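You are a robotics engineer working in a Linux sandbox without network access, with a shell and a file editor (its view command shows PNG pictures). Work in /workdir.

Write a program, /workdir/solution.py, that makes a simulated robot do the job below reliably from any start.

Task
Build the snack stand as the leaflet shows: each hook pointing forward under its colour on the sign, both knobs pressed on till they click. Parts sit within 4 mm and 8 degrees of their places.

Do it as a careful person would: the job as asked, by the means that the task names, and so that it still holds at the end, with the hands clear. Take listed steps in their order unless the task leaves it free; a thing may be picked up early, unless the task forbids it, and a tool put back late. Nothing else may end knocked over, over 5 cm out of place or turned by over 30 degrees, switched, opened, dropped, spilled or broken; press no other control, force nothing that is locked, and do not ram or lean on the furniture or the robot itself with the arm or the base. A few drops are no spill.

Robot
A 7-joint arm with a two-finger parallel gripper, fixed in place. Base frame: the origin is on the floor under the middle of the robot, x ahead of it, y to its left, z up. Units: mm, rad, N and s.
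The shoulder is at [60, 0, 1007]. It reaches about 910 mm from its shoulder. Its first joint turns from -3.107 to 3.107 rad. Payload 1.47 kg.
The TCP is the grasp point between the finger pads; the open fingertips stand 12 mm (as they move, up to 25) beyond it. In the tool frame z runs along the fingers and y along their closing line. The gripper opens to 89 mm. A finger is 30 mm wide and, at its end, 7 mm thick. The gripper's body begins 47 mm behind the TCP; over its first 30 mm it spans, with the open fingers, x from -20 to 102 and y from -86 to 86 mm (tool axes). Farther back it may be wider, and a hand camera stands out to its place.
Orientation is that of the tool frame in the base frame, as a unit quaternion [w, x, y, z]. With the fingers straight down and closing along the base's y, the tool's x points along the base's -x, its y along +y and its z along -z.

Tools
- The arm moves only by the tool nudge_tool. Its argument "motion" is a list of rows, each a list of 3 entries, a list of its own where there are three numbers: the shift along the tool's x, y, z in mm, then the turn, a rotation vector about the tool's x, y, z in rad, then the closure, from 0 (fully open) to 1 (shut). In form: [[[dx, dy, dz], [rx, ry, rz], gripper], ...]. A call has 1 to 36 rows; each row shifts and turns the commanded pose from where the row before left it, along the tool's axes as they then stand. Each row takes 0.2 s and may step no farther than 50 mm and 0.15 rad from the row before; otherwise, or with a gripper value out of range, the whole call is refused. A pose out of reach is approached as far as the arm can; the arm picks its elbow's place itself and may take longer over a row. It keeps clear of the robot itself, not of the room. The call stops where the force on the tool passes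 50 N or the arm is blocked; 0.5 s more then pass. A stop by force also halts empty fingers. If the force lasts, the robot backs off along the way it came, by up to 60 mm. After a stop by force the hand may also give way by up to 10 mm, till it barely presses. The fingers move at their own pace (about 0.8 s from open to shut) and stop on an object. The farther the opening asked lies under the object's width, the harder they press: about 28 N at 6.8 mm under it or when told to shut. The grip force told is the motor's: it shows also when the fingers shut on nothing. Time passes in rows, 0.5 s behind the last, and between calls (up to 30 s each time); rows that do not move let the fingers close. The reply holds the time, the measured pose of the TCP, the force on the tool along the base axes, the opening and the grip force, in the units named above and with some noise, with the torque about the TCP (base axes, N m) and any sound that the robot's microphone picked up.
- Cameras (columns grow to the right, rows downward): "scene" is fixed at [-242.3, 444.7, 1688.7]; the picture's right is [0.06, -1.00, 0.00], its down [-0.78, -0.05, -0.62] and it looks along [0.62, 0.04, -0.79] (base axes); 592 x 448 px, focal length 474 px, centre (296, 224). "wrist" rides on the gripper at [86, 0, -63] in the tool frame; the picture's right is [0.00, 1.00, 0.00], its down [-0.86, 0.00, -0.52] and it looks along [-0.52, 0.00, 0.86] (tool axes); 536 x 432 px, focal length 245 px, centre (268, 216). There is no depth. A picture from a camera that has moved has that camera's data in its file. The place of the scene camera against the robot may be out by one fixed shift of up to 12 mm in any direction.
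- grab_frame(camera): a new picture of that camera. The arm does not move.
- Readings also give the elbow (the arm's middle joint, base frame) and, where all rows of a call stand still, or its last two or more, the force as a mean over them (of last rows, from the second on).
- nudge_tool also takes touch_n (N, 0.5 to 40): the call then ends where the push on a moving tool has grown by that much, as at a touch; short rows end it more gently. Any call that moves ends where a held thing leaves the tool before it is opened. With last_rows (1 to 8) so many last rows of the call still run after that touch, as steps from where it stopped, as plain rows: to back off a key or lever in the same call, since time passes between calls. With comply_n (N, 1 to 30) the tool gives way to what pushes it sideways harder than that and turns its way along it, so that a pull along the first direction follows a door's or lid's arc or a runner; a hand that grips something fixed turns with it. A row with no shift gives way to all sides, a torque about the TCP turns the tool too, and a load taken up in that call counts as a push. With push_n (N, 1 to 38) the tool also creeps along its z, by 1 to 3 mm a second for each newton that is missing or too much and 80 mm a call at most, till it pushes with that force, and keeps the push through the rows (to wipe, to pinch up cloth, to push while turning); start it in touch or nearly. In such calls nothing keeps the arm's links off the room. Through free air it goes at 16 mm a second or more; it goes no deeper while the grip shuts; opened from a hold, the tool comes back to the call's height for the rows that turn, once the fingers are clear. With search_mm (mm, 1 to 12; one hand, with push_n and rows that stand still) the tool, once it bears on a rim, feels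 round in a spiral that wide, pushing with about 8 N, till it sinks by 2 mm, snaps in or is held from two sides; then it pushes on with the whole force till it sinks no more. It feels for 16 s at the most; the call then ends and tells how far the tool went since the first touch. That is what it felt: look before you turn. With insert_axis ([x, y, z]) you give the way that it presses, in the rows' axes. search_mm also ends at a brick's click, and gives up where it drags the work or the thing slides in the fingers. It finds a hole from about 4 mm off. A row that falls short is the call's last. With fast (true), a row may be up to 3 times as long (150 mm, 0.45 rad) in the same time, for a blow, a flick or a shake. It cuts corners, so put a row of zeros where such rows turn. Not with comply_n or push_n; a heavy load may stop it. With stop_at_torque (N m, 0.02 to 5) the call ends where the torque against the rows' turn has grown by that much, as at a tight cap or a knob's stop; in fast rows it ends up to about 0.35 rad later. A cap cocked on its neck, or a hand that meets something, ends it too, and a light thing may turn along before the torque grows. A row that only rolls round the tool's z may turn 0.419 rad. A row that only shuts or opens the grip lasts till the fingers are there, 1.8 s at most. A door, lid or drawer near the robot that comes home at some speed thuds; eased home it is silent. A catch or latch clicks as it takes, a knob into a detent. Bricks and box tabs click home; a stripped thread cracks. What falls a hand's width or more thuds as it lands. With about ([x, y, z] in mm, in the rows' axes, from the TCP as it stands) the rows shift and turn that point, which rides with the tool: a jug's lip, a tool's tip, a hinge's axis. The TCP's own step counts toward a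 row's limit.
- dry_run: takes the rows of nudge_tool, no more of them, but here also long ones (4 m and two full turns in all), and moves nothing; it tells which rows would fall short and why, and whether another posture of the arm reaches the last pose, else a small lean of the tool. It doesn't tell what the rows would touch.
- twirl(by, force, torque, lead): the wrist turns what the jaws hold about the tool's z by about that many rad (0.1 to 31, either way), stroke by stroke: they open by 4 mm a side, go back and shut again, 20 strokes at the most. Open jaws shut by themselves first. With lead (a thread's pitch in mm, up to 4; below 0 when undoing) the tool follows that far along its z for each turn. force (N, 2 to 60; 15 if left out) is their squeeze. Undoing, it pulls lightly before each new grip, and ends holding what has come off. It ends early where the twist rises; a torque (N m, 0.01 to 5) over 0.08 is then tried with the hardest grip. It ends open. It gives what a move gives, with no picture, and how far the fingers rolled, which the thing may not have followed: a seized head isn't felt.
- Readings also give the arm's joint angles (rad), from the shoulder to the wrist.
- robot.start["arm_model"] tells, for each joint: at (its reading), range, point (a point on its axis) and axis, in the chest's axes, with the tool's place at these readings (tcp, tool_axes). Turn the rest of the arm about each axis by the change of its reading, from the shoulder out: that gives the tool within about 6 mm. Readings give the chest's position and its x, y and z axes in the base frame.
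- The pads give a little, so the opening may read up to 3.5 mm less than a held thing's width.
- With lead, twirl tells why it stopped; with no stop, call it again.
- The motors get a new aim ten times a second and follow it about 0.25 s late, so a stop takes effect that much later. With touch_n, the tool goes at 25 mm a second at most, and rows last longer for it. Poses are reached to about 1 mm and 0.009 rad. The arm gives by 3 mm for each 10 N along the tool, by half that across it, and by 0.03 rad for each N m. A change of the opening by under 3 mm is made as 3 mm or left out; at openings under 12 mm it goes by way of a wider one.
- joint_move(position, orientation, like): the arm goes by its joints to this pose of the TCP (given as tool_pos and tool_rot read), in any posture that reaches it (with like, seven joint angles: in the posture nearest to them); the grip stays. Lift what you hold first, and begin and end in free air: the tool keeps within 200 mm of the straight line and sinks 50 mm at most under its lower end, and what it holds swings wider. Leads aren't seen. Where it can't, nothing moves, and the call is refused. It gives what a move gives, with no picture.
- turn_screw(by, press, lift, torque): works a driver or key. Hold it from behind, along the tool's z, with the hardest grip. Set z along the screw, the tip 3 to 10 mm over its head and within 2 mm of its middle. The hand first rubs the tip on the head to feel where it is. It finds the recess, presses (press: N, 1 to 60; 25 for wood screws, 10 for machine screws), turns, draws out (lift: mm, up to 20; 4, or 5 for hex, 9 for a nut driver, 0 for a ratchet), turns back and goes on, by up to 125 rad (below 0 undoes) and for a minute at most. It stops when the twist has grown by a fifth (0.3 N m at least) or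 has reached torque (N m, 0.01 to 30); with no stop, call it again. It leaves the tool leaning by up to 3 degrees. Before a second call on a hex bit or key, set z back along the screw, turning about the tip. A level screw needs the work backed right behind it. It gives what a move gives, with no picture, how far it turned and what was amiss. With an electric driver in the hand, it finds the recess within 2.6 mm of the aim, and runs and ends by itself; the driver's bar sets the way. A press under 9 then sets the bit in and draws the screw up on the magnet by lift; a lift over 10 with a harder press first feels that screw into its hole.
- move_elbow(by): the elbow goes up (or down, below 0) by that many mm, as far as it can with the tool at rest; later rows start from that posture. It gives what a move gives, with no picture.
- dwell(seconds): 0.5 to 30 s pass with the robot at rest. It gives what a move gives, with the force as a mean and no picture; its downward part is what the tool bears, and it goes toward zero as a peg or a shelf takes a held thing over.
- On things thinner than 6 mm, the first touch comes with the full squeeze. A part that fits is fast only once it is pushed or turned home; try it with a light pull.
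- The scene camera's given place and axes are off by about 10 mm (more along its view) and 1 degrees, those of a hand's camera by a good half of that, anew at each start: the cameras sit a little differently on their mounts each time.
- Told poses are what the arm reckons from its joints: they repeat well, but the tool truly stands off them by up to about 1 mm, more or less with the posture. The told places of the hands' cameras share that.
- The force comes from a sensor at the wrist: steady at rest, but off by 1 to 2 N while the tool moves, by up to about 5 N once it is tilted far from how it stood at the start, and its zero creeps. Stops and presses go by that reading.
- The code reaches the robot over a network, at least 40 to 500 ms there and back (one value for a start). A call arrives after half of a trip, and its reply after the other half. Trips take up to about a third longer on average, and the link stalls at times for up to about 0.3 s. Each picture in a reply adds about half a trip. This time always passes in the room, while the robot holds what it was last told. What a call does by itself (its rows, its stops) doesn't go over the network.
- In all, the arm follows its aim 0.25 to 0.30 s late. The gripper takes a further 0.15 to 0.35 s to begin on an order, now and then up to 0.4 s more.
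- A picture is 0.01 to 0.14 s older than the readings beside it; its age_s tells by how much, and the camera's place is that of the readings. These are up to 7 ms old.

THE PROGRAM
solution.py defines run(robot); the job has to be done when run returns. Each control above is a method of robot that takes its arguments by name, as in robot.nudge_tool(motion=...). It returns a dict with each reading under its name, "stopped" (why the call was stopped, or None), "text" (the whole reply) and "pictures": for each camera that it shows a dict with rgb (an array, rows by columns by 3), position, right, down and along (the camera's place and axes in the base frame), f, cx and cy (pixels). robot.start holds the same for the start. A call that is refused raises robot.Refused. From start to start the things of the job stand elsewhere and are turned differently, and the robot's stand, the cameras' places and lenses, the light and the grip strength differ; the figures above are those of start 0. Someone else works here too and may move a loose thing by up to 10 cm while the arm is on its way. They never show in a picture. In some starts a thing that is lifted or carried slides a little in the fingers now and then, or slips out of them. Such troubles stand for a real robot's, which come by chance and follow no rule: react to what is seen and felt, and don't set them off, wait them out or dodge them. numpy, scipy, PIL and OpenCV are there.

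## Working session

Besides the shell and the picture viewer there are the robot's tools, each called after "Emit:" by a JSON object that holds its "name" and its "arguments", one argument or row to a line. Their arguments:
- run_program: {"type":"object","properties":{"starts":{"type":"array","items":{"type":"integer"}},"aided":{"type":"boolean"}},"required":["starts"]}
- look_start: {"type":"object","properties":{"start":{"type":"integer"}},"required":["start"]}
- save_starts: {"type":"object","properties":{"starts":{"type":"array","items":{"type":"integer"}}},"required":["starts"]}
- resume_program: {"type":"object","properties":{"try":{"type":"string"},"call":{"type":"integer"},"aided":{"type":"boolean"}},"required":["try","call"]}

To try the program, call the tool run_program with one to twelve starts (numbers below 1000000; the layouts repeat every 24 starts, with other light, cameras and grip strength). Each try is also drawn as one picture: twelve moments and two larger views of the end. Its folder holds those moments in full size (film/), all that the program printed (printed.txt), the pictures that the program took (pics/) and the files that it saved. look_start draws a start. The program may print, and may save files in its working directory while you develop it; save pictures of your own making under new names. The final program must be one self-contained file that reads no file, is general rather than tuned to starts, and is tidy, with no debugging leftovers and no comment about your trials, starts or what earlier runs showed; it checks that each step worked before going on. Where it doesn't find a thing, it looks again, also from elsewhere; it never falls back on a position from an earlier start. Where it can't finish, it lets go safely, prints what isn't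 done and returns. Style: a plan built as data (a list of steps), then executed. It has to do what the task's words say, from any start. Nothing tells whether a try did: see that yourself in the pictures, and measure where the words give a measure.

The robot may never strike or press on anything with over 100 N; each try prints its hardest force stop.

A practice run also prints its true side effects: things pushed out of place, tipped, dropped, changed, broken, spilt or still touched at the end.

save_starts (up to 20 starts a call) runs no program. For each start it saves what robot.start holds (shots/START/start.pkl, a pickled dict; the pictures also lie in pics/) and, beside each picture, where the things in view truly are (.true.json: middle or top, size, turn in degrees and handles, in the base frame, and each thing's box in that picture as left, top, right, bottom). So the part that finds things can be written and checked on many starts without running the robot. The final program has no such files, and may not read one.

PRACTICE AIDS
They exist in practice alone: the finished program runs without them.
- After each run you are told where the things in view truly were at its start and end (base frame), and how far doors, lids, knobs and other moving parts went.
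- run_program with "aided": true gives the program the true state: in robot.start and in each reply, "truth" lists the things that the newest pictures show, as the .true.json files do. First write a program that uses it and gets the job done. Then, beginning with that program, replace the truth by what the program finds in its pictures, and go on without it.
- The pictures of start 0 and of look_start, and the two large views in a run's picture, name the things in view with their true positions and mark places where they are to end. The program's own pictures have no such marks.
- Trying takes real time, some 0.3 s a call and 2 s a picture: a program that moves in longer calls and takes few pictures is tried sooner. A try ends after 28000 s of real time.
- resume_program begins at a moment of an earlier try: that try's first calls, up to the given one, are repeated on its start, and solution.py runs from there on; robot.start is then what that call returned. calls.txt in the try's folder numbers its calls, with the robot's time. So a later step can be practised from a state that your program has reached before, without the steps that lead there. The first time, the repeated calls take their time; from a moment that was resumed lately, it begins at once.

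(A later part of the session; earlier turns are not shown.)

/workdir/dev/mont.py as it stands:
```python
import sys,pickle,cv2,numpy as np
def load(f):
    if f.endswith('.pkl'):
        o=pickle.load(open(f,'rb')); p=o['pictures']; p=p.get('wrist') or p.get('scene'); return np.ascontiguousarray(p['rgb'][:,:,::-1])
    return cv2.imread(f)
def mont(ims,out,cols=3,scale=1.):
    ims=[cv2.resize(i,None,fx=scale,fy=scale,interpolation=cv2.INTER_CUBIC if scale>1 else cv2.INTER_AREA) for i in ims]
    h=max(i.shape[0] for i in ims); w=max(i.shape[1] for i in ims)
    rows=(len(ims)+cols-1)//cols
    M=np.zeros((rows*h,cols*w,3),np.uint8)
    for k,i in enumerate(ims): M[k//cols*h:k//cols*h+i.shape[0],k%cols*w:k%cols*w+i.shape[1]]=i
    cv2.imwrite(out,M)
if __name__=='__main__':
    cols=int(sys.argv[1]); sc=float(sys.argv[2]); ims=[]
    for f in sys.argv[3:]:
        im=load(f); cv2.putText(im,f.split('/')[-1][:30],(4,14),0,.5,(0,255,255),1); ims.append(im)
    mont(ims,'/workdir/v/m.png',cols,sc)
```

Emit:
{"name": "run_program", "arguments": {
  "starts": [0],
  "aided": true
}}

```text
start 0: the program ran to its end; ended at 64 s after 56 calls; force stops 0; side effects: none; picture: runs/005_start0/film.png
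truly, at the start (base frame, mm): stand post middle [633.0, 350.0, 880.0], turned -45.0 degrees; stand post middle [696.0, 287.0, 880.0], turned -45.0 degrees; packet hook middle [636.0, 155.0, 778.0], turned -45.0 degrees; packet hook middle [523.0, 268.0, 778.0], turned -45.0 degrees; packet hook middle [579.0, 212.0, 778.0], turned -45.0 degrees; hook rail middle [127.0, 655.0, 760.0], turned 147.0 degrees; snack sign middle [226.0, 686.0, 784.0], turned -45.0 degrees; end knob middle [414.0, 334.0, 760.0], turned 53.0 degrees; end knob middle [453.0, 292.0, 760.0], turned 58.0 degrees
truly, at the end (base frame, mm): stand post middle [633.0, 350.0, 880.0], turned -45.0 degrees; stand post middle [696.0, 287.0, 880.0], turned -45.0 degrees; packet hook middle [636.0, 155.0, 778.0], turned -45.0 degrees; packet hook middle [523.0, 268.0, 778.0], turned -45.0 degrees; packet hook middle [579.0, 212.0, 778.0], turned -45.0 degrees; hook rail middle [127.0, 655.0, 760.0], turned 147.0 degrees; snack sign middle [226.0, 686.0, 784.0], turned -45.0 degrees; end knob middle [414.0, 334.0, 760.0], turned 53.0 degrees; end knob middle [453.0, 292.0, 760.0], turned 58.0 degrees
truly, parts that move: left curtain slides from 0 (shut) to 806 (open) mm: 644.6 at the start, 644.6 to 644.6 on the way, 644.6 at the end
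 [0.3, -0.2, 0.1] q [0.84, 0.97, 0.311, 0.358, -0.265, 1.826, 1.731] t 34.6 []
time_s: 34.6
tool_pos: [471.5, 515.5, 1044.4]
tool_rot: [-0.001, 0.925, -0.381, 0.001]
ft_force: [0.3, -0.2, 0.1]
moment: [0.02, 0.04, 0.0]
opening: 88.7
finger_force: 0.1
joint angles: [0.84, 0.97, 0.311, 0.358, -0.265, 1.826, 1.731]
elbow: [227.9, 211.0, 1132.0]
out of reach, approached as far as the arm can: row 1 (row 1: the arm is stretched; short by 5.0 mm and 0.017 rad)
joints allow a turn about the tool's z of: [1.396, -4.887]
chest position: [0.1, -0.1, 1007.1]
chest axes: [[1.0, 0.0, 0.0], [0.0, 1.0, 0.0], [0.0, 0.0, 1.0]]
go [ 470.2  512.7 1045. ] err [-0.08 -0.38  0.6 ] [ 0.0017  0.0025 -0.0012] F [0.2, 0.0, 0.0] q [0.703, 0.71, 0.4, 0.855, -0.267, 1.557, 1.787] t 36.2 []
go [ 470.2  512.7 1045. ] err [-0.08 -0.08 -0.2 ] [ 0.0006  0.0051 -0.0011] F [0.3, -0.1, -0.1] q [0.703, 0.712, 0.4, 0.855, -0.267, 1.557, 1.787] t 37.2 []
go [ 470.2  512.7 1045. ] err [ 0.62  0.32 -0.1 ] [ 0.0005 -0.0057  0.0005] F [0.5, 0.2, -0.1] q [0.703, 0.705, 0.398, 0.866, -0.271, 1.546, 1.789] t 38.1 []
go [470.2 512.7 950. ] err [-0.08 -0.68 -0.8 ] [-0.0003  0.0045 -0.0005] F [0.3, 0.0, 0.0] q [0.672, 0.735, 0.382, 1.084, -0.257, 1.372, 1.801] t 39.6 []
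go [470.2 512.7 950. ] err [-0.08  0.52  0.6 ] [ 0.0003 -0.0045 -0.0005] F [0.2, -0.1, -0.1] q [0.675, 0.73, 0.38, 1.087, -0.26, 1.365, 1.805] t 40.6 []
go [ 357.   399.5 1100. ] err [-0.44  0.06 -0.2 ] [ 0.0022 -0.0052 -0.0005] F [-0.1, 0.0, 0.3] q [0.522, 0.079, 0.436, 1.578, -0.037, 1.489, 1.744] t 42.7 []
[ 106.984  406.206 1248.54 ]
go [ 150.  430. 1230.] err [1.6 0.2 0.4] [-0.0029  0.0034 -0.0023] F [0.3, 0.6, -0.1] q [0.738, 0.045, 0.653, 1.218, -0.026, 1.892, 2.169] t 44.8 []
go [ 150.  430. 1230.] err [0.  0.  0.1] [0.    0.002 0.004] F [0.3, 0.2, 0.0] q [0.721, 0.037, 0.668, 1.23, -0.023, 1.881, 1.379] t 46.8 []
go [ 150.  430. 1230.] err [-0.5  0.1  1. ] [ 0.0003 -0.0027 -0.0001] F [-0.3, 0.1, 0.3] q [0.482, 0.218, 0.564, 1.25, 0.721, 2.046, 1.325] t 48.9 []
grip 0 88.7 0.1 [-0.2, 0.1, 0.1] [-0.02, -0.02, 0.0]
grip 0.5 44.5 0.0 [-0.1, 0.1, 0.1] [-0.02, -0.01, 0.0]
grip 0.7 26.5 0.0 [-0.2, 0.2, 0.2] [-0.04, -0.03, 0.02]
grip 0.9 9.2 0.0 [-0.2, 0.1, 0.0] [-0.03, -0.02, 0.01]
grip 1 0.0 21.2 [-0.2, 0.1, 0.2] [-0.03, -0.03, 0.0]
grip 0.7 26.8 0.1 [-0.2, 0.0, 0.1] [-0.02, -0.02, 0.0]
go [ 150.  430. 1230.] err [-1.4  0.  -1.3] [-0.      0.003   0.0009] F [-0.1, -0.1, -0.3] q [0.569, 0.206, 0.45, 1.258, 0.745, 2.056, 2.876] t 63.5 []
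```

```bash
cd /workdir/runs/005_start0; head -48 printed.txt | cut -c1-220; python3 ../../dev/mont.py 4 0.9 gs0.pkl gs0.7.pkl gs1.pkl gside.pkl gw0.pkl gw0.7.pkl gw0.9.pkl gw1.pkl
```

```text
go [ 463.1    0.  1120. ] err [-0.9  0.5 -0.6] [ 0.    -0.002  0.   ] F [0.2, 0.0, 0.0] q [1.131, -0.436, -0.867, 1.845, -0.328, 1.587, -2.836] t 1.2 []
time_s: 5.5
tool_pos: [285.8, 328.9, 1099.9]
tool_rot: [-0.059, 0.914, 0.378, 0.137]
ft_force: [0.3, -0.2, -0.5]
moment: [0.03, 0.03, 0.01]
opening: 88.7
finger_force: 0.0
joint angles: [0.817, -0.511, 0.141, 2.227, 0.024, 1.124, 0.159]
elbow: [-11.9, -66.0, 1288.0]
chest position: [0.1, -0.1, 1007.1]
chest axes: [[1.0, 0.0, 0.0], [0.0, 1.0, 0.0], [0.0, 0.0, 1.0]]
go [ 286.3  328.8 1100. ] err [ 0.27  0.07 -0.3 ] [-0.0052 -0.0043  0.0005] F [0.1, 0.3, -0.7] q [0.815, -0.508, 0.147, 2.225, 0.017, 1.124, 0.162] t 6.5 []
go [ 286.3  328.8 1100. ] err [ 0.07 -0.03  0.7 ] [-0.0014 -0.0024 -0.0015] F [0.3, -0.3, -0.6] q [0.817, -0.51, 0.143, 2.224, 0.021, 1.127, 0.161] t 7.4 []
go [ 286.3  328.8 1100. ] err [ 0.57 -0.03 -0.4 ] [ 0.0065  0.0051 -0.0017] F [0.0, -0.1, -0.7] q [0.819, -0.51, 0.136, 2.229, 0.03, 1.122, 0.155] t 8.4 []
go [ 286.3  328.8 1100. ] err [ 0.07  0.37 -0.2 ] [0.0032 0.0013 0.002 ] F [0.3, -0.5, -0.5] q [0.817, -0.51, 0.141, 2.227, 0.026, 1.122, 0.157] t 9.3 []
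zero rows
[286.4, 329.2, 1099.9] [-0.059, 0.913, 0.379, 0.138]
[286.4, 329.2, 1099.9] [-0.059, 0.914, 0.378, 0.138]
[286.4, 329.2, 1099.9] [-0.059, 0.913, 0.379, 0.138]
[286.2, 329.0, 1100.7] [-0.059, 0.914, 0.378, 0.138]
[286.2, 329.0, 1100.7] [-0.059, 0.914, 0.378, 0.138]
[286.2, 329.0, 1100.7] [-0.059, 0.914, 0.378, 0.138]
[287.1, 330.3, 1100.5] [-0.058, 0.915, 0.374, 0.138]
[287.1, 330.2, 1100.7] [-0.058, 0.915, 0.374, 0.138]
go [ 392.4  434.9 1045. ] err [ 0.1 -0.3 -0.1] [0.0008 0.0018 0.004 ] F [0.4, 0.0, 0.5] q [0.654, 0.25, 0.309, 1.518, -0.075, 1.386, 1.751] t 20.1 []
go [ 434.8  477.3 1045. ] err [-0.13 -0.33 -0.1 ] [-0.0071 -0.0014 -0.0031] F [0.2, -0.2, 0.3] q [0.712, 0.504, 0.295, 1.155, -0.147, 1.504, 1.772] t 21.2 []
go [ 434.8  477.3 1045. ] err [-0.03  0.47  0.  ] [ 0.0029 -0.0034 -0.0031] F [0.3, 0.0, 0.1] q [0.709, 0.497, 0.297, 1.168, -0.14, 1.492, 1.77] t 22.2 []
go [ 449.   491.5 1045. ] err [ 0.23 -0.17  0.4 ] [ 0.0029 -0.0034  0.0058] F [0.0, 0.2, 0.4] q [0.735, 0.6, 0.288, 1.005, -0.161, 1.552, 1.756] t 23.1 []
go [ 449.   491.5 1045. ] err [ 0.03 -0.07 -0.1 ] [ 0.0031  0.0074 -0.0031] F [0.4, 0.1, 0.0] q [0.735, 0.607, 0.288, 0.993, -0.155, 1.562, 1.763] t 24.0 []
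go [ 456.   498.5 1045. ] err [-0.54  0.56 -0.1 ] [-0.0052 -0.0022 -0.0031] F [0.2, 0.0, -0.2] q [0.761, 0.672, 0.278, 0.887, -0.176, 1.604, 1.763] t 25.1 []
go [ 456.   498.5 1045. ] err [ 1.26 -1.04 -0.6 ] [ 0.0029 -0.0034  0.0058] F [0.6, 0.0, 0.4] q [0.75, 0.66, 0.281, 0.911, -0.171, 1.588, 1.751] t 26.3 []
go [ 463.1  505.6 1045. ] err [-1.21  0.49  0.5 ] [-0.0048  0.0041 -0.0031] F [0.8, 0.3, 0.2] q [0.784, 0.756, 0.271, 0.74, -0.183, 1.669, 1.754] t 27.2 []
go [ 463.1  505.6 1045. ] err [-0.21  0.29 -0.1 ] [ 0.0055 -0.0023  0.0077] F [0.3, 0.0, -0.1] q [0.775, 0.731, 0.274, 0.785, -0.182, 1.637, 1.747] t 28.2 []
go [ 466.6  509.1 1045. ] err [ 0.85 -0.45  0.5 ] [-0.0037  0.0015 -0.0031] F [-0.4, -0.3, 1.4] q [0.799, 0.806, 0.262, 0.651, -0.192, 1.703, 1.747] t 29.3 []
go [ 466.6  509.1 1045. ] err [-0.35  0.75 -0.7 ] [-0.0029  0.0034 -0.0031] F [0.0, 0.0, 0.2] q [0.801, 0.81, 0.264, 0.648, -0.19, 1.705, 1.749] t 30.2 []
go [ 470.2  512.7 1045. ] err [ 0.12 -0.88  0.2 ] [ 0.0074 -0.0031 -0.0031] F [0.0, 0.5, 0.2] q [0.801, 0.822, 0.262, 0.627, -0.192, 1.702, 1.744] t 31.2 []
go [ 470.2  512.7 1045. ] err [-0.28  0.52  0.5 ] [-0.0023 -0.0055  0.0058] F [0.1, 0.0, 0.1] q [0.82, 0.862, 0.255, 0.552, -0.201, 1.74, 1.733] t 32.1 []
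go [ 473.7  516.2 1045. ] err [-2.32 -0.42 -1.8 ] [ 0.0011 -0.0026  0.004 ] F [0.1, 0.1, -0.5] q [0.84, 0.974, 0.311, 0.354, -0.265, 1.827, 1.731] t 33.7 []
go [ 473.7  516.2 1045. ] err [-2.22 -0.72 -0.6 ] [ 0.0011 -0.0026  0.004 ] F [0.3, -0.2, 0.1] q [0.84, 0.97, 0.311, 0.358, -0.265, 1.826, 1.731] t 34.6 []
time_s: 34.6
tool_pos: [471.5, 515.5, 1044.4]
tool_rot: [-0.001, 0.925, -0.381, 0.001]
ft_force: [0.3, -0.2, 0.1]
moment: [0.02, 0.04, 0.0]
opening: 88.7
finger_force: 0.1
joint angles: [0.84, 0.97, 0.311, 0.358, -0.265, 1.826, 1.731]
```

View /workdir/v/m.png

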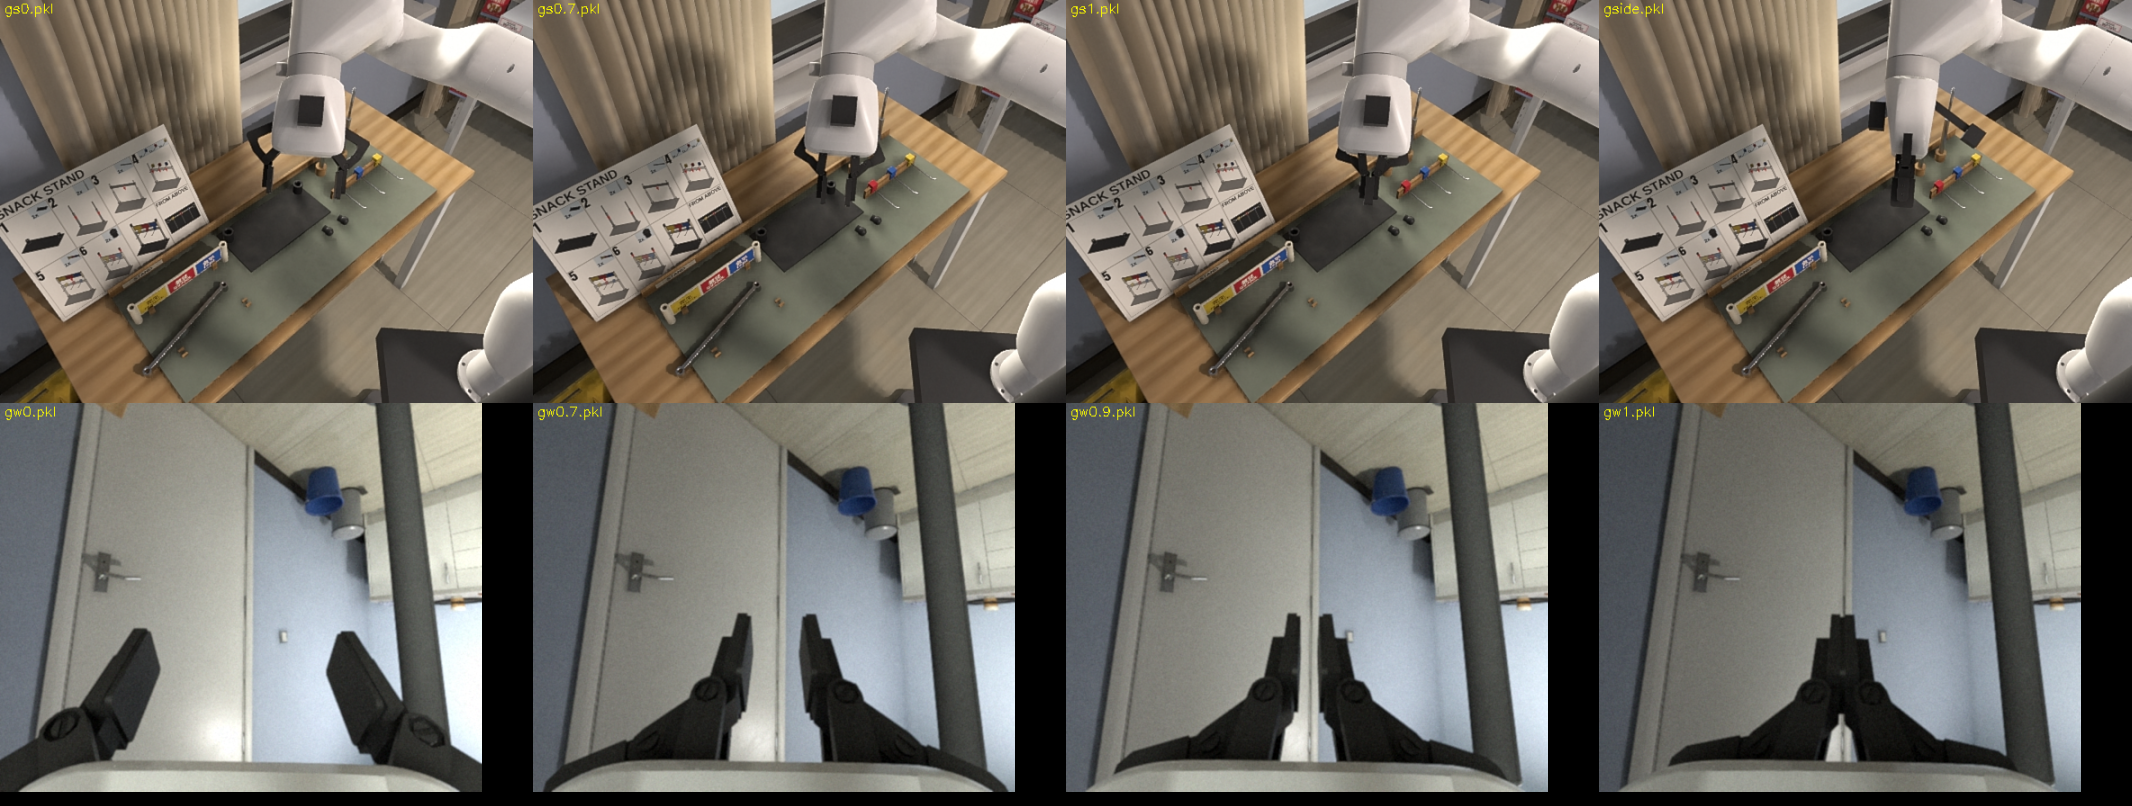

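```bash
cd /workdir
cat > dev/p0_geom.py <<'EOF'
import math
from dataclasses import dataclass, field

import cv2
import numpy as np
from scipy.spatial.transform import Rotation

# ---------------------------------------------------------------- geometry

X, Y, UP = np.eye(3)
SHOULDER = np.array([60.0, 0.0, 1007.0])
FINGERS_DOWN = np.diag([1.0, -1.0, -1.0])


def norm(v):
    return float(np.linalg.norm(v))


def unit(v):
    return np.asarray(v, float) / max(norm(v), 1e-12)


def wrap(angle):
    return (angle + math.pi) % (2 * math.pi) - math.pi


def turn(rotvec):
    return Rotation.from_rotvec(rotvec).as_matrix()


def rotvec(matrix):
    return Rotation.from_matrix(matrix[:3, :3]).as_rotvec()


def frame(origin=(0, 0, 0), axes=None):
    pose = np.eye(4)
    pose[:3, 3] = origin
    if axes is not None:
        pose[:3, :3] = axes
    return pose


def inverse(pose):
    return frame(-pose[:3, :3].T @ pose[:3, 3], pose[:3, :3].T)


def apply(pose, points):
    return np.asarray(points, float) @ pose[:3, :3].T + pose[:3, 3]


def shifted(pose, by):
    return frame(pose[:3, 3] + by, pose[:3, :3])


def level(bearing):
    """The level unit vector of a bearing."""
    return np.array([math.cos(bearing), math.sin(bearing), 0.0])


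def bearing_of(v):
    return math.atan2(v[1], v[0])


def tool_axes(bearing, tilt=0.0):
    """Camera side towards the bearing, fingers swung that way from straight down by tilt."""
    return turn(UP * bearing) @ turn(-Y * tilt) @ FINGERS_DOWN


def swing_of(axes):
    """Splits tool axes into the swing of the fingers from straight down and the bearing."""
    hinge = np.cross(-UP, axes[:3, 2])
    swing = unit(hinge) * math.atan2(norm(hinge), -axes[2, 2])
    return swing, bearing_of(turn(-swing) @ axes[:3, 0])

EOF
cat > dev/collect.py <<'EOF'
import pickle
LENS=np.array([86.,0,-63]); GAZE=unit([-.52,0,.855])
class Arm:
    def __init__(s,robot):
        s.r=robot; s.g=0.; s.take(robot.start); s.aim=s.pose.copy()
    def take(s,o):
        s.o=o; w,x,y,z=o['tool_rot']; s.pose=frame(o['tool_pos'],Rotation.from_quat([x,y,z,w]).as_matrix()); return o
    def path(s,a,b,step):
        (s0,b0),(s1,b1)=swing_of(a),swing_of(b)
        az0,az1=bearing_of(a[:3,3]-SHOULDER),bearing_of(b[:3,3]-SHOULDER)
        b0,b1=az0+wrap(b0-az0),az1+wrap(b1-az1)
        n=max(1,math.ceil(max(norm(b[:3,3]-a[:3,3])/step,math.hypot(norm(s1-s0),b1-b0)/.12)))
        return [frame(a[:3,3]+t*(b[:3,3]-a[:3,3]),turn(s0+t*(s1-s0))@tool_axes(b0+t*(b1-b0))) for t in np.arange(1,n+1)/n]
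    def move(s,*goals,step=40.,**k):
        ps=[s.aim]
        for g in goals: ps+=s.path(ps[-1],g,step)
        rows=[]
        for a,b in zip(ps,ps[1:]):
            d=inverse(a)@b; rows.append([d[:3,3].tolist(),rotvec(d).tolist(),s.g])
        for i in range(0,len(rows),36):
            o=s.take(s.r.nudge_tool(motion=rows[i:i+36],**k))
            if o['stopped']: print('STOP',o['stopped']); break
        s.aim=goals[-1]
        e=s.pose[:3,3]-s.aim[:3,3]; er=rotvec(s.pose@inverse(s.aim))
        print('go',np.round(s.aim[:3,3]),'err',np.round(e,1),np.round(er,3),'q',np.round(o['joint angles'],2),'REACH' if 'out of reach' in o['text'] else '')
        if norm(e)>2.5 or o['stopped']: s.aim=s.pose.copy()
        return o
    def snap(s,name,cam='wrist'):
        o=s.r.grab_frame(camera=cam); pickle.dump(o,open(name+'.pkl','wb')); return o
def eye(target,dist,axes): return frame(np.asarray(target,float)-axes@(GAZE*dist+LENS),axes)
def run(robot):
    a=Arm(robot); T=robot.start['truth']
    sg=[t for t in T if t['name']=='snack sign'][0]
    yaw=math.radians(sg['yaw']); U=level(yaw); V=level(yaw+math.pi/2); H=yaw+math.pi/2
    O=np.array(sg['centre'],float)+295*U-60*V; O[2]=0
    B=lambda u,v,z:O+u*U+v*V+UP*z
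    up=lambda p,z=1075:shifted(p,UP*max(0,z-p[2,3]))
    a.move(up(a.aim,1110))
    home=frame(B(0,-60,1110),tool_axes(H,.5))
    x,y,z,w=Rotation.from_matrix(home[:3,:3]).as_quat()
    o=a.take(robot.joint_move(position=home[:3,3].tolist(),orientation=[w,x,y,z],like=[bearing_of(home[:3,3]-SHOULDER),-.3,0,2,0,1.3,0])); a.aim=home
    a.snap('s0')
    def view(name,p,z=1075):
        a.move(up(a.aim,z),up(p,z),p); a.snap(name)
    view('s1',frame(B(230,-70,1075),tool_axes(H,.5)))
    view('s2',frame(B(-270,-70,1000),tool_axes(H,.5)))
    view('c0',eye(B(-40,60,749),260,tool_axes(H+math.pi/2,0.1)),950)
    view('c1',eye(B(0,70,749),230,tool_axes(H,1.15)),930)
    view('c2',eye(B(40,60,749),260,tool_axes(H-math.pi/2,0.1)),930)
    for i,t in enumerate([t for t in T if t['name']=='end knob']):
        c=np.array(t['centre'],float); loc=np.array([(c-O)@U,(c-O)@V])
        view(f'k{i}',eye(c,190,tool_axes(H,.55)),930)
    t=[t for t in T if t['name']=='hook rail'][0]
    view('r0',eye(t['centre'],230,tool_axes(H,.55)),930)
    view('h0',eye(B(290,0,780),200,tool_axes(H,1.0)),930)
    view('p0',frame(B(275,40,960),tool_axes(H,1.0)),930)
    a.snap('sc','scene')
EOF
cat dev/p0_geom.py dev/collect.py > solution.py
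```

```text
(no output)
```

Emit:
{"name": "run_program", "arguments": {
  "starts": [2,5,17],
  "aided": true
}}

```text
start 2: the program ran to its end; ended at 45 s after 24 calls; force stops 0; side effects: none; picture: runs/006_start2/film.png
truly, at the start (base frame, mm): stand post middle [545.0, -300.0, 880.0], turned -90.0 degrees; stand post middle [545.0, -390.0, 880.0], turned -90.0 degrees; packet hook middle [409.0, -440.0, 778.0], turned -90.0 degrees; packet hook middle [409.0, -280.0, 778.0], turned -90.0 degrees; packet hook middle [409.0, -360.0, 778.0], turned -90.0 degrees; hook rail middle [312.0, 268.0, 760.0], turned 94.0 degrees; snack sign middle [495.0, 225.0, 784.0], turned -90.0 degrees; end knob middle [311.0, 2.0, 760.0], turned 5.0 degrees; end knob middle [276.0, -258.0, 760.0], turned 148.0 degrees; grey work board middle [435.0, -70.0, 761.0], turned -90.0 degrees; stand foot middle [492.0, -70.0, 768.0], turned -90.0 degrees
truly, at the end (base frame, mm): stand post middle [545.0, -300.0, 880.0], turned -90.0 degrees; stand post middle [545.0, -390.0, 880.0], turned -90.0 degrees; packet hook middle [409.0, -440.0, 778.0], turned -90.0 degrees; packet hook middle [409.0, -280.0, 778.0], turned -90.0 degrees; packet hook middle [409.0, -360.0, 778.0], turned -90.0 degrees; hook rail middle [312.0, 268.0, 760.0], turned 94.0 degrees; snack sign middle [495.0, 225.0, 784.0], turned -90.0 degrees; end knob middle [311.0, 2.0, 760.0], turned 5.0 degrees; end knob middle [276.0, -258.0, 760.0], turned 148.0 degrees; grey work board middle [435.0, -70.0, 761.0], turned -90.0 degrees; stand foot middle [492.0, -70.0, 768.0], turned -90.0 degrees
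go [ 378.   89. 1117.] err [-0.1  0.1  0. ] [0.    0.    0.002] q [ 1.49 -0.79 -0.73  2.03 -0.5   1.74 -2.31] 
go [ 365. -300. 1075.] err [-0.3 -0.2 -0.1] [ 0.002 -0.003  0.   ] q [-0.31 -0.5  -0.54  2.29  0.14  0.96 -0.9 ] 
go [ 365.  200. 1000.] err [-0.5  1.6  0.3] [ 0.    -0.003 -0.002] q [ 0.04 -0.84  0.64  2.68  0.27  0.76  0.45] 
go [495.   3. 912.] err [-0.5  0.1  0.2] [ 0.002 -0.     0.   ] q [ 0.14 -0.05 -0.17  2.26  0.12  0.94 -1.67] 
go [397. -70. 834.] err [-0.8 -0.2 -0.1] [ 0.    -0.003  0.   ] q [-0.53 -0.28  0.16  3.1   2.67  0.88 -2.94] 
go [ 495. -143.  912.] err [-0.3  0.7  0.2] [ 0.004  0.003 -0.004] q [ 2.25 -0.68 -2.14  1.58  2.44 -1.24 -1.31] 
go [270.   2. 851.] err [-1.1 -0.4 28.8] [-0.001 -0.001  0.004] q [ 0.88 -0.97 -0.2   3.09  2.32 -0.75 -1.86] REACH
go [ 235. -258.  851.] err [-0.1  0.7  0.5] [0.005 0.001 0.004] q [ 0.58 -1.7  -1.22  2.62  1.78 -1.31 -3.07] 
go [271. 268. 891.] err [1.2 0.1 1.5] [0.002 0.001 0.001] q [ 0.82  0.03  0.6   2.42  2.3  -0.8  -1.09] 
go [ 354. -360.  853.] err [-6.2 51.6 79. ] [ 0.004  0.04  -0.007] q [ 0.93 -2.02 -0.99  2.4   1.59 -1.33 -3.06] REACH
go [ 475. -345.  960.] err [ 0.1  0.4 -0.6] [-0.003  0.001 -0.004] q [ 1.2  -1.68 -1.12  2.05  1.58 -1.03 -3.03]

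start 5: the program ran to its end; ended at 46 s after 24 calls; force stops 0; side effects: none; picture: runs/006_start5/film.png
truly, at the start (base frame, mm): stand post middle [668.0, 244.0, 880.0], turned -45.0 degrees; stand post middle [732.0, 180.0, 880.0], turned -45.0 degrees; packet hook middle [671.0, 49.0, 778.0], turned -45.0 degrees; packet hook middle [558.0, 162.0, 778.0], turned -45.0 degrees; packet hook middle [615.0, 106.0, 778.0], turned -45.0 degrees; hook rail middle [170.0, 488.0, 760.0], turned -45.0 degrees; snack sign middle [262.0, 580.0, 784.0], turned -45.0 degrees; end knob middle [338.0, 245.0, 760.0], turned 170.0 degrees; end knob middle [411.0, 84.0, 754.0], turned -82.0 degrees
truly, at the end (base frame, mm): stand post middle [668.0, 244.0, 880.0], turned -45.0 degrees; stand post middle [732.0, 180.0, 880.0], turned -45.0 degrees; packet hook middle [671.0, 49.0, 778.0], turned -45.0 degrees; packet hook middle [558.0, 162.0, 778.0], turned -45.0 degrees; packet hook middle [615.0, 106.0, 778.0], turned -45.0 degrees; hook rail middle [170.0, 488.0, 760.0], turned -45.0 degrees; snack sign middle [262.0, 580.0, 784.0], turned -45.0 degrees; end knob middle [338.0, 245.0, 760.0], turned 170.0 degrees; end knob middle [411.0, 84.0, 754.0], turned -82.0 degrees; grey work board middle [428.0, 329.0, 761.0], turned -45.0 degrees; stand foot middle [468.0, 370.0, 768.0], turned -45.0 degrees
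go [ 401. -129. 1110.] err [-0.1 -0.6 -0.4] [-0.    -0.002  0.   ] q [-1.71 -0.76  0.86  1.96  0.56  1.71  2.22] 
go [ 541.  117. 1075.] err [-0.5 -0.7 -0.2] [ 0.001  0.001 -0.001] q [ 0.34 -0.25 -0.18  2.15  0.33  0.86 -0.81] 
go [ 188.  470. 1000.] err [-1.4  0.2  0.2] [ 0.001 -0.001  0.001] q [ 0.35 -0.42  0.99  2.35  0.14  0.6   0.48] 
go [419. 423. 912.] err [-1.   0.6 -0.6] [-0.005 -0.001  0.003] q [ 0.29  0.39  0.63  1.78 -0.15  1.03 -1.4 ] 
go [401. 302. 834.] err [-0.2 -0.7 -0.4] [-0.    -0.003 -0.002] q [ 0.91  0.64 -0.25  2.78 -0.13 -1.42  0.12] 
go [522. 320. 912.] err [-0.1  0.5 -0.7] [-0.002  0.001  0.002] q [ 1.16  0.41 -0.6   1.76  0.15  1.03  1.31] 
go [309. 216. 851.] err [-0.7 -0.6 -0.4] [ 0.001 -0.002  0.001] q [ 0.78 -0.45 -0.43  3.08 -0.99 -0.05  0.56] 
go [382.  55. 845.] err [-0.1  0.4  0.1] [0.002 0.    0.002] q [ 0.92 -0.87 -1.37  2.97 -1.12  0.37 -0.17] 
go [141. 459. 891.] err [-1.  -0.1 -0. ] [ 0.001 -0.002  0.001] q [ 1.21 -0.09  0.24  2.51 -0.88  0.41  1.43] 
go [576.  67. 853.] err [0.2 0.1 0.1] [0.    0.004 0.004] q [ 0.08  0.62 -0.44  2.23 -1.28 -1.1   0.48] 
go [651. 163. 960.] err [-0.4  1.4  0.6] [-0.002  0.003  0.003] q [ 0.22  0.49 -0.38  1.88 -1.49 -0.84  1.03]

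start 17: the program ran to its end; ended at 49 s after 24 calls; force stops 0; side effects: none; picture: runs/006_start17/film.png
truly, at the start (base frame, mm): stand post middle [597.0, 315.0, 880.0], turned -45.0 degrees; stand post middle [661.0, 251.0, 880.0], turned -45.0 degrees; packet hook middle [600.0, 120.0, 778.0], turned -45.0 degrees; packet hook middle [487.0, 233.0, 778.0], turned -45.0 degrees; packet hook middle [544.0, 176.0, 778.0], turned -45.0 degrees; hook rail middle [5.0, 558.0, 760.0], turned -35.0 degrees; snack sign middle [191.0, 651.0, 784.0], turned -45.0 degrees; end knob middle [358.0, 195.0, 760.0], turned -169.0 degrees; end knob middle [424.0, 586.0, 751.0], turned 27.0 degrees
truly, at the end (base frame, mm): stand post middle [597.0, 315.0, 880.0], turned -45.0 degrees; stand post middle [661.0, 251.0, 880.0], turned -45.0 degrees; packet hook middle [600.0, 120.0, 778.0], turned -45.0 degrees; packet hook middle [487.0, 233.0, 778.0], turned -45.0 degrees; packet hook middle [544.0, 176.0, 778.0], turned -45.0 degrees; hook rail middle [5.0, 558.0, 760.0], turned -35.0 degrees; snack sign middle [191.0, 651.0, 784.0], turned -45.0 degrees; end knob middle [358.0, 195.0, 760.0], turned -169.0 degrees; end knob middle [424.0, 586.0, 751.0], turned 27.0 degrees; grey work board middle [357.0, 400.0, 761.0], turned -45.0 degrees; stand foot middle [398.0, 440.0, 768.0], turned -45.0 degrees
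go [ 365.   97. 1110.] err [-0.2  0.1 -0.3] [-0.002  0.     0.   ] q [ 1.07 -0.63 -0.51  2.1  -0.29  1.61 -2.5 ] 
go [ 470.  188. 1075.] err [-0.1 -0.3  0.3] [-0.001  0.001 -0.002] q [ 0.48 -0.44 -0.11  2.33  0.21  0.8  -0.52] 
go [ 117.  541. 1000.] err [-1.7  0.6  0.8] [-0.001  0.001 -0.002] q [ 0.   -0.12  1.53  2.09 -0.34  0.72  0.99] 
go [348. 494. 912.] err [-0.2 -0.1 -0.5] [ 0.001 -0.003  0.002] q [-1.45 -0.51  2.31  1.7   0.52  1.12 -1.67] 
go [330. 373. 834.] err [-0.5  0.6 -0.6] [-0.002  0.001 -0.002] q [-0.34  0.27  1.3   2.72 -2.81  0.88  2.75] 
go [451. 391. 912.] err [-0.6  0.3 -0.1] [0.001 0.002 0.001] q [-0.01  0.54  1.01  1.75 -0.6   1.17  1.98] 
go [329. 166. 851.] err [-0.4 -0.9 -0.4] [ 0.003 -0.002  0.002] q [ 1.14 -0.8  -1.15  3.04 -1.45  0.33  0.56] 
go [395. 557. 842.] err [-0.5 -0.1 -0.5] [ 0.    -0.004 -0.001] q [ 1.55  0.58 -0.5   1.96  0.37  0.15  0.06] 
go [-24. 529. 891.] err [-1.5 -1.  -0.8] [-0.004 -0.002  0.002] q [ 2.25  0.2  -0.4   2.16 -0.7   0.65  1.61] 
go [505. 138. 853.] err [-0.2 -0.1 -0.5] [ 0.005 -0.005  0.007] q [ 1.68 -1.2  -1.86  2.46 -2.42  0.16  0.95] 
go [580. 234. 960.] err [0.1 0.5 0. ] [ 0.001 -0.002  0.002] q [ 2.05 -0.86 -1.75  2.19 -1.98  0.1   1.  ]
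```

```bash
cd /workdir/runs; python3 ../dev/mont.py 4 0.9 006_start5/{s0,s1,s2,c0,c1,c2,k1,r0}.pkl 006_start17/{s0,k1,h0,p0}.pkl
```

```text
(no output)
```

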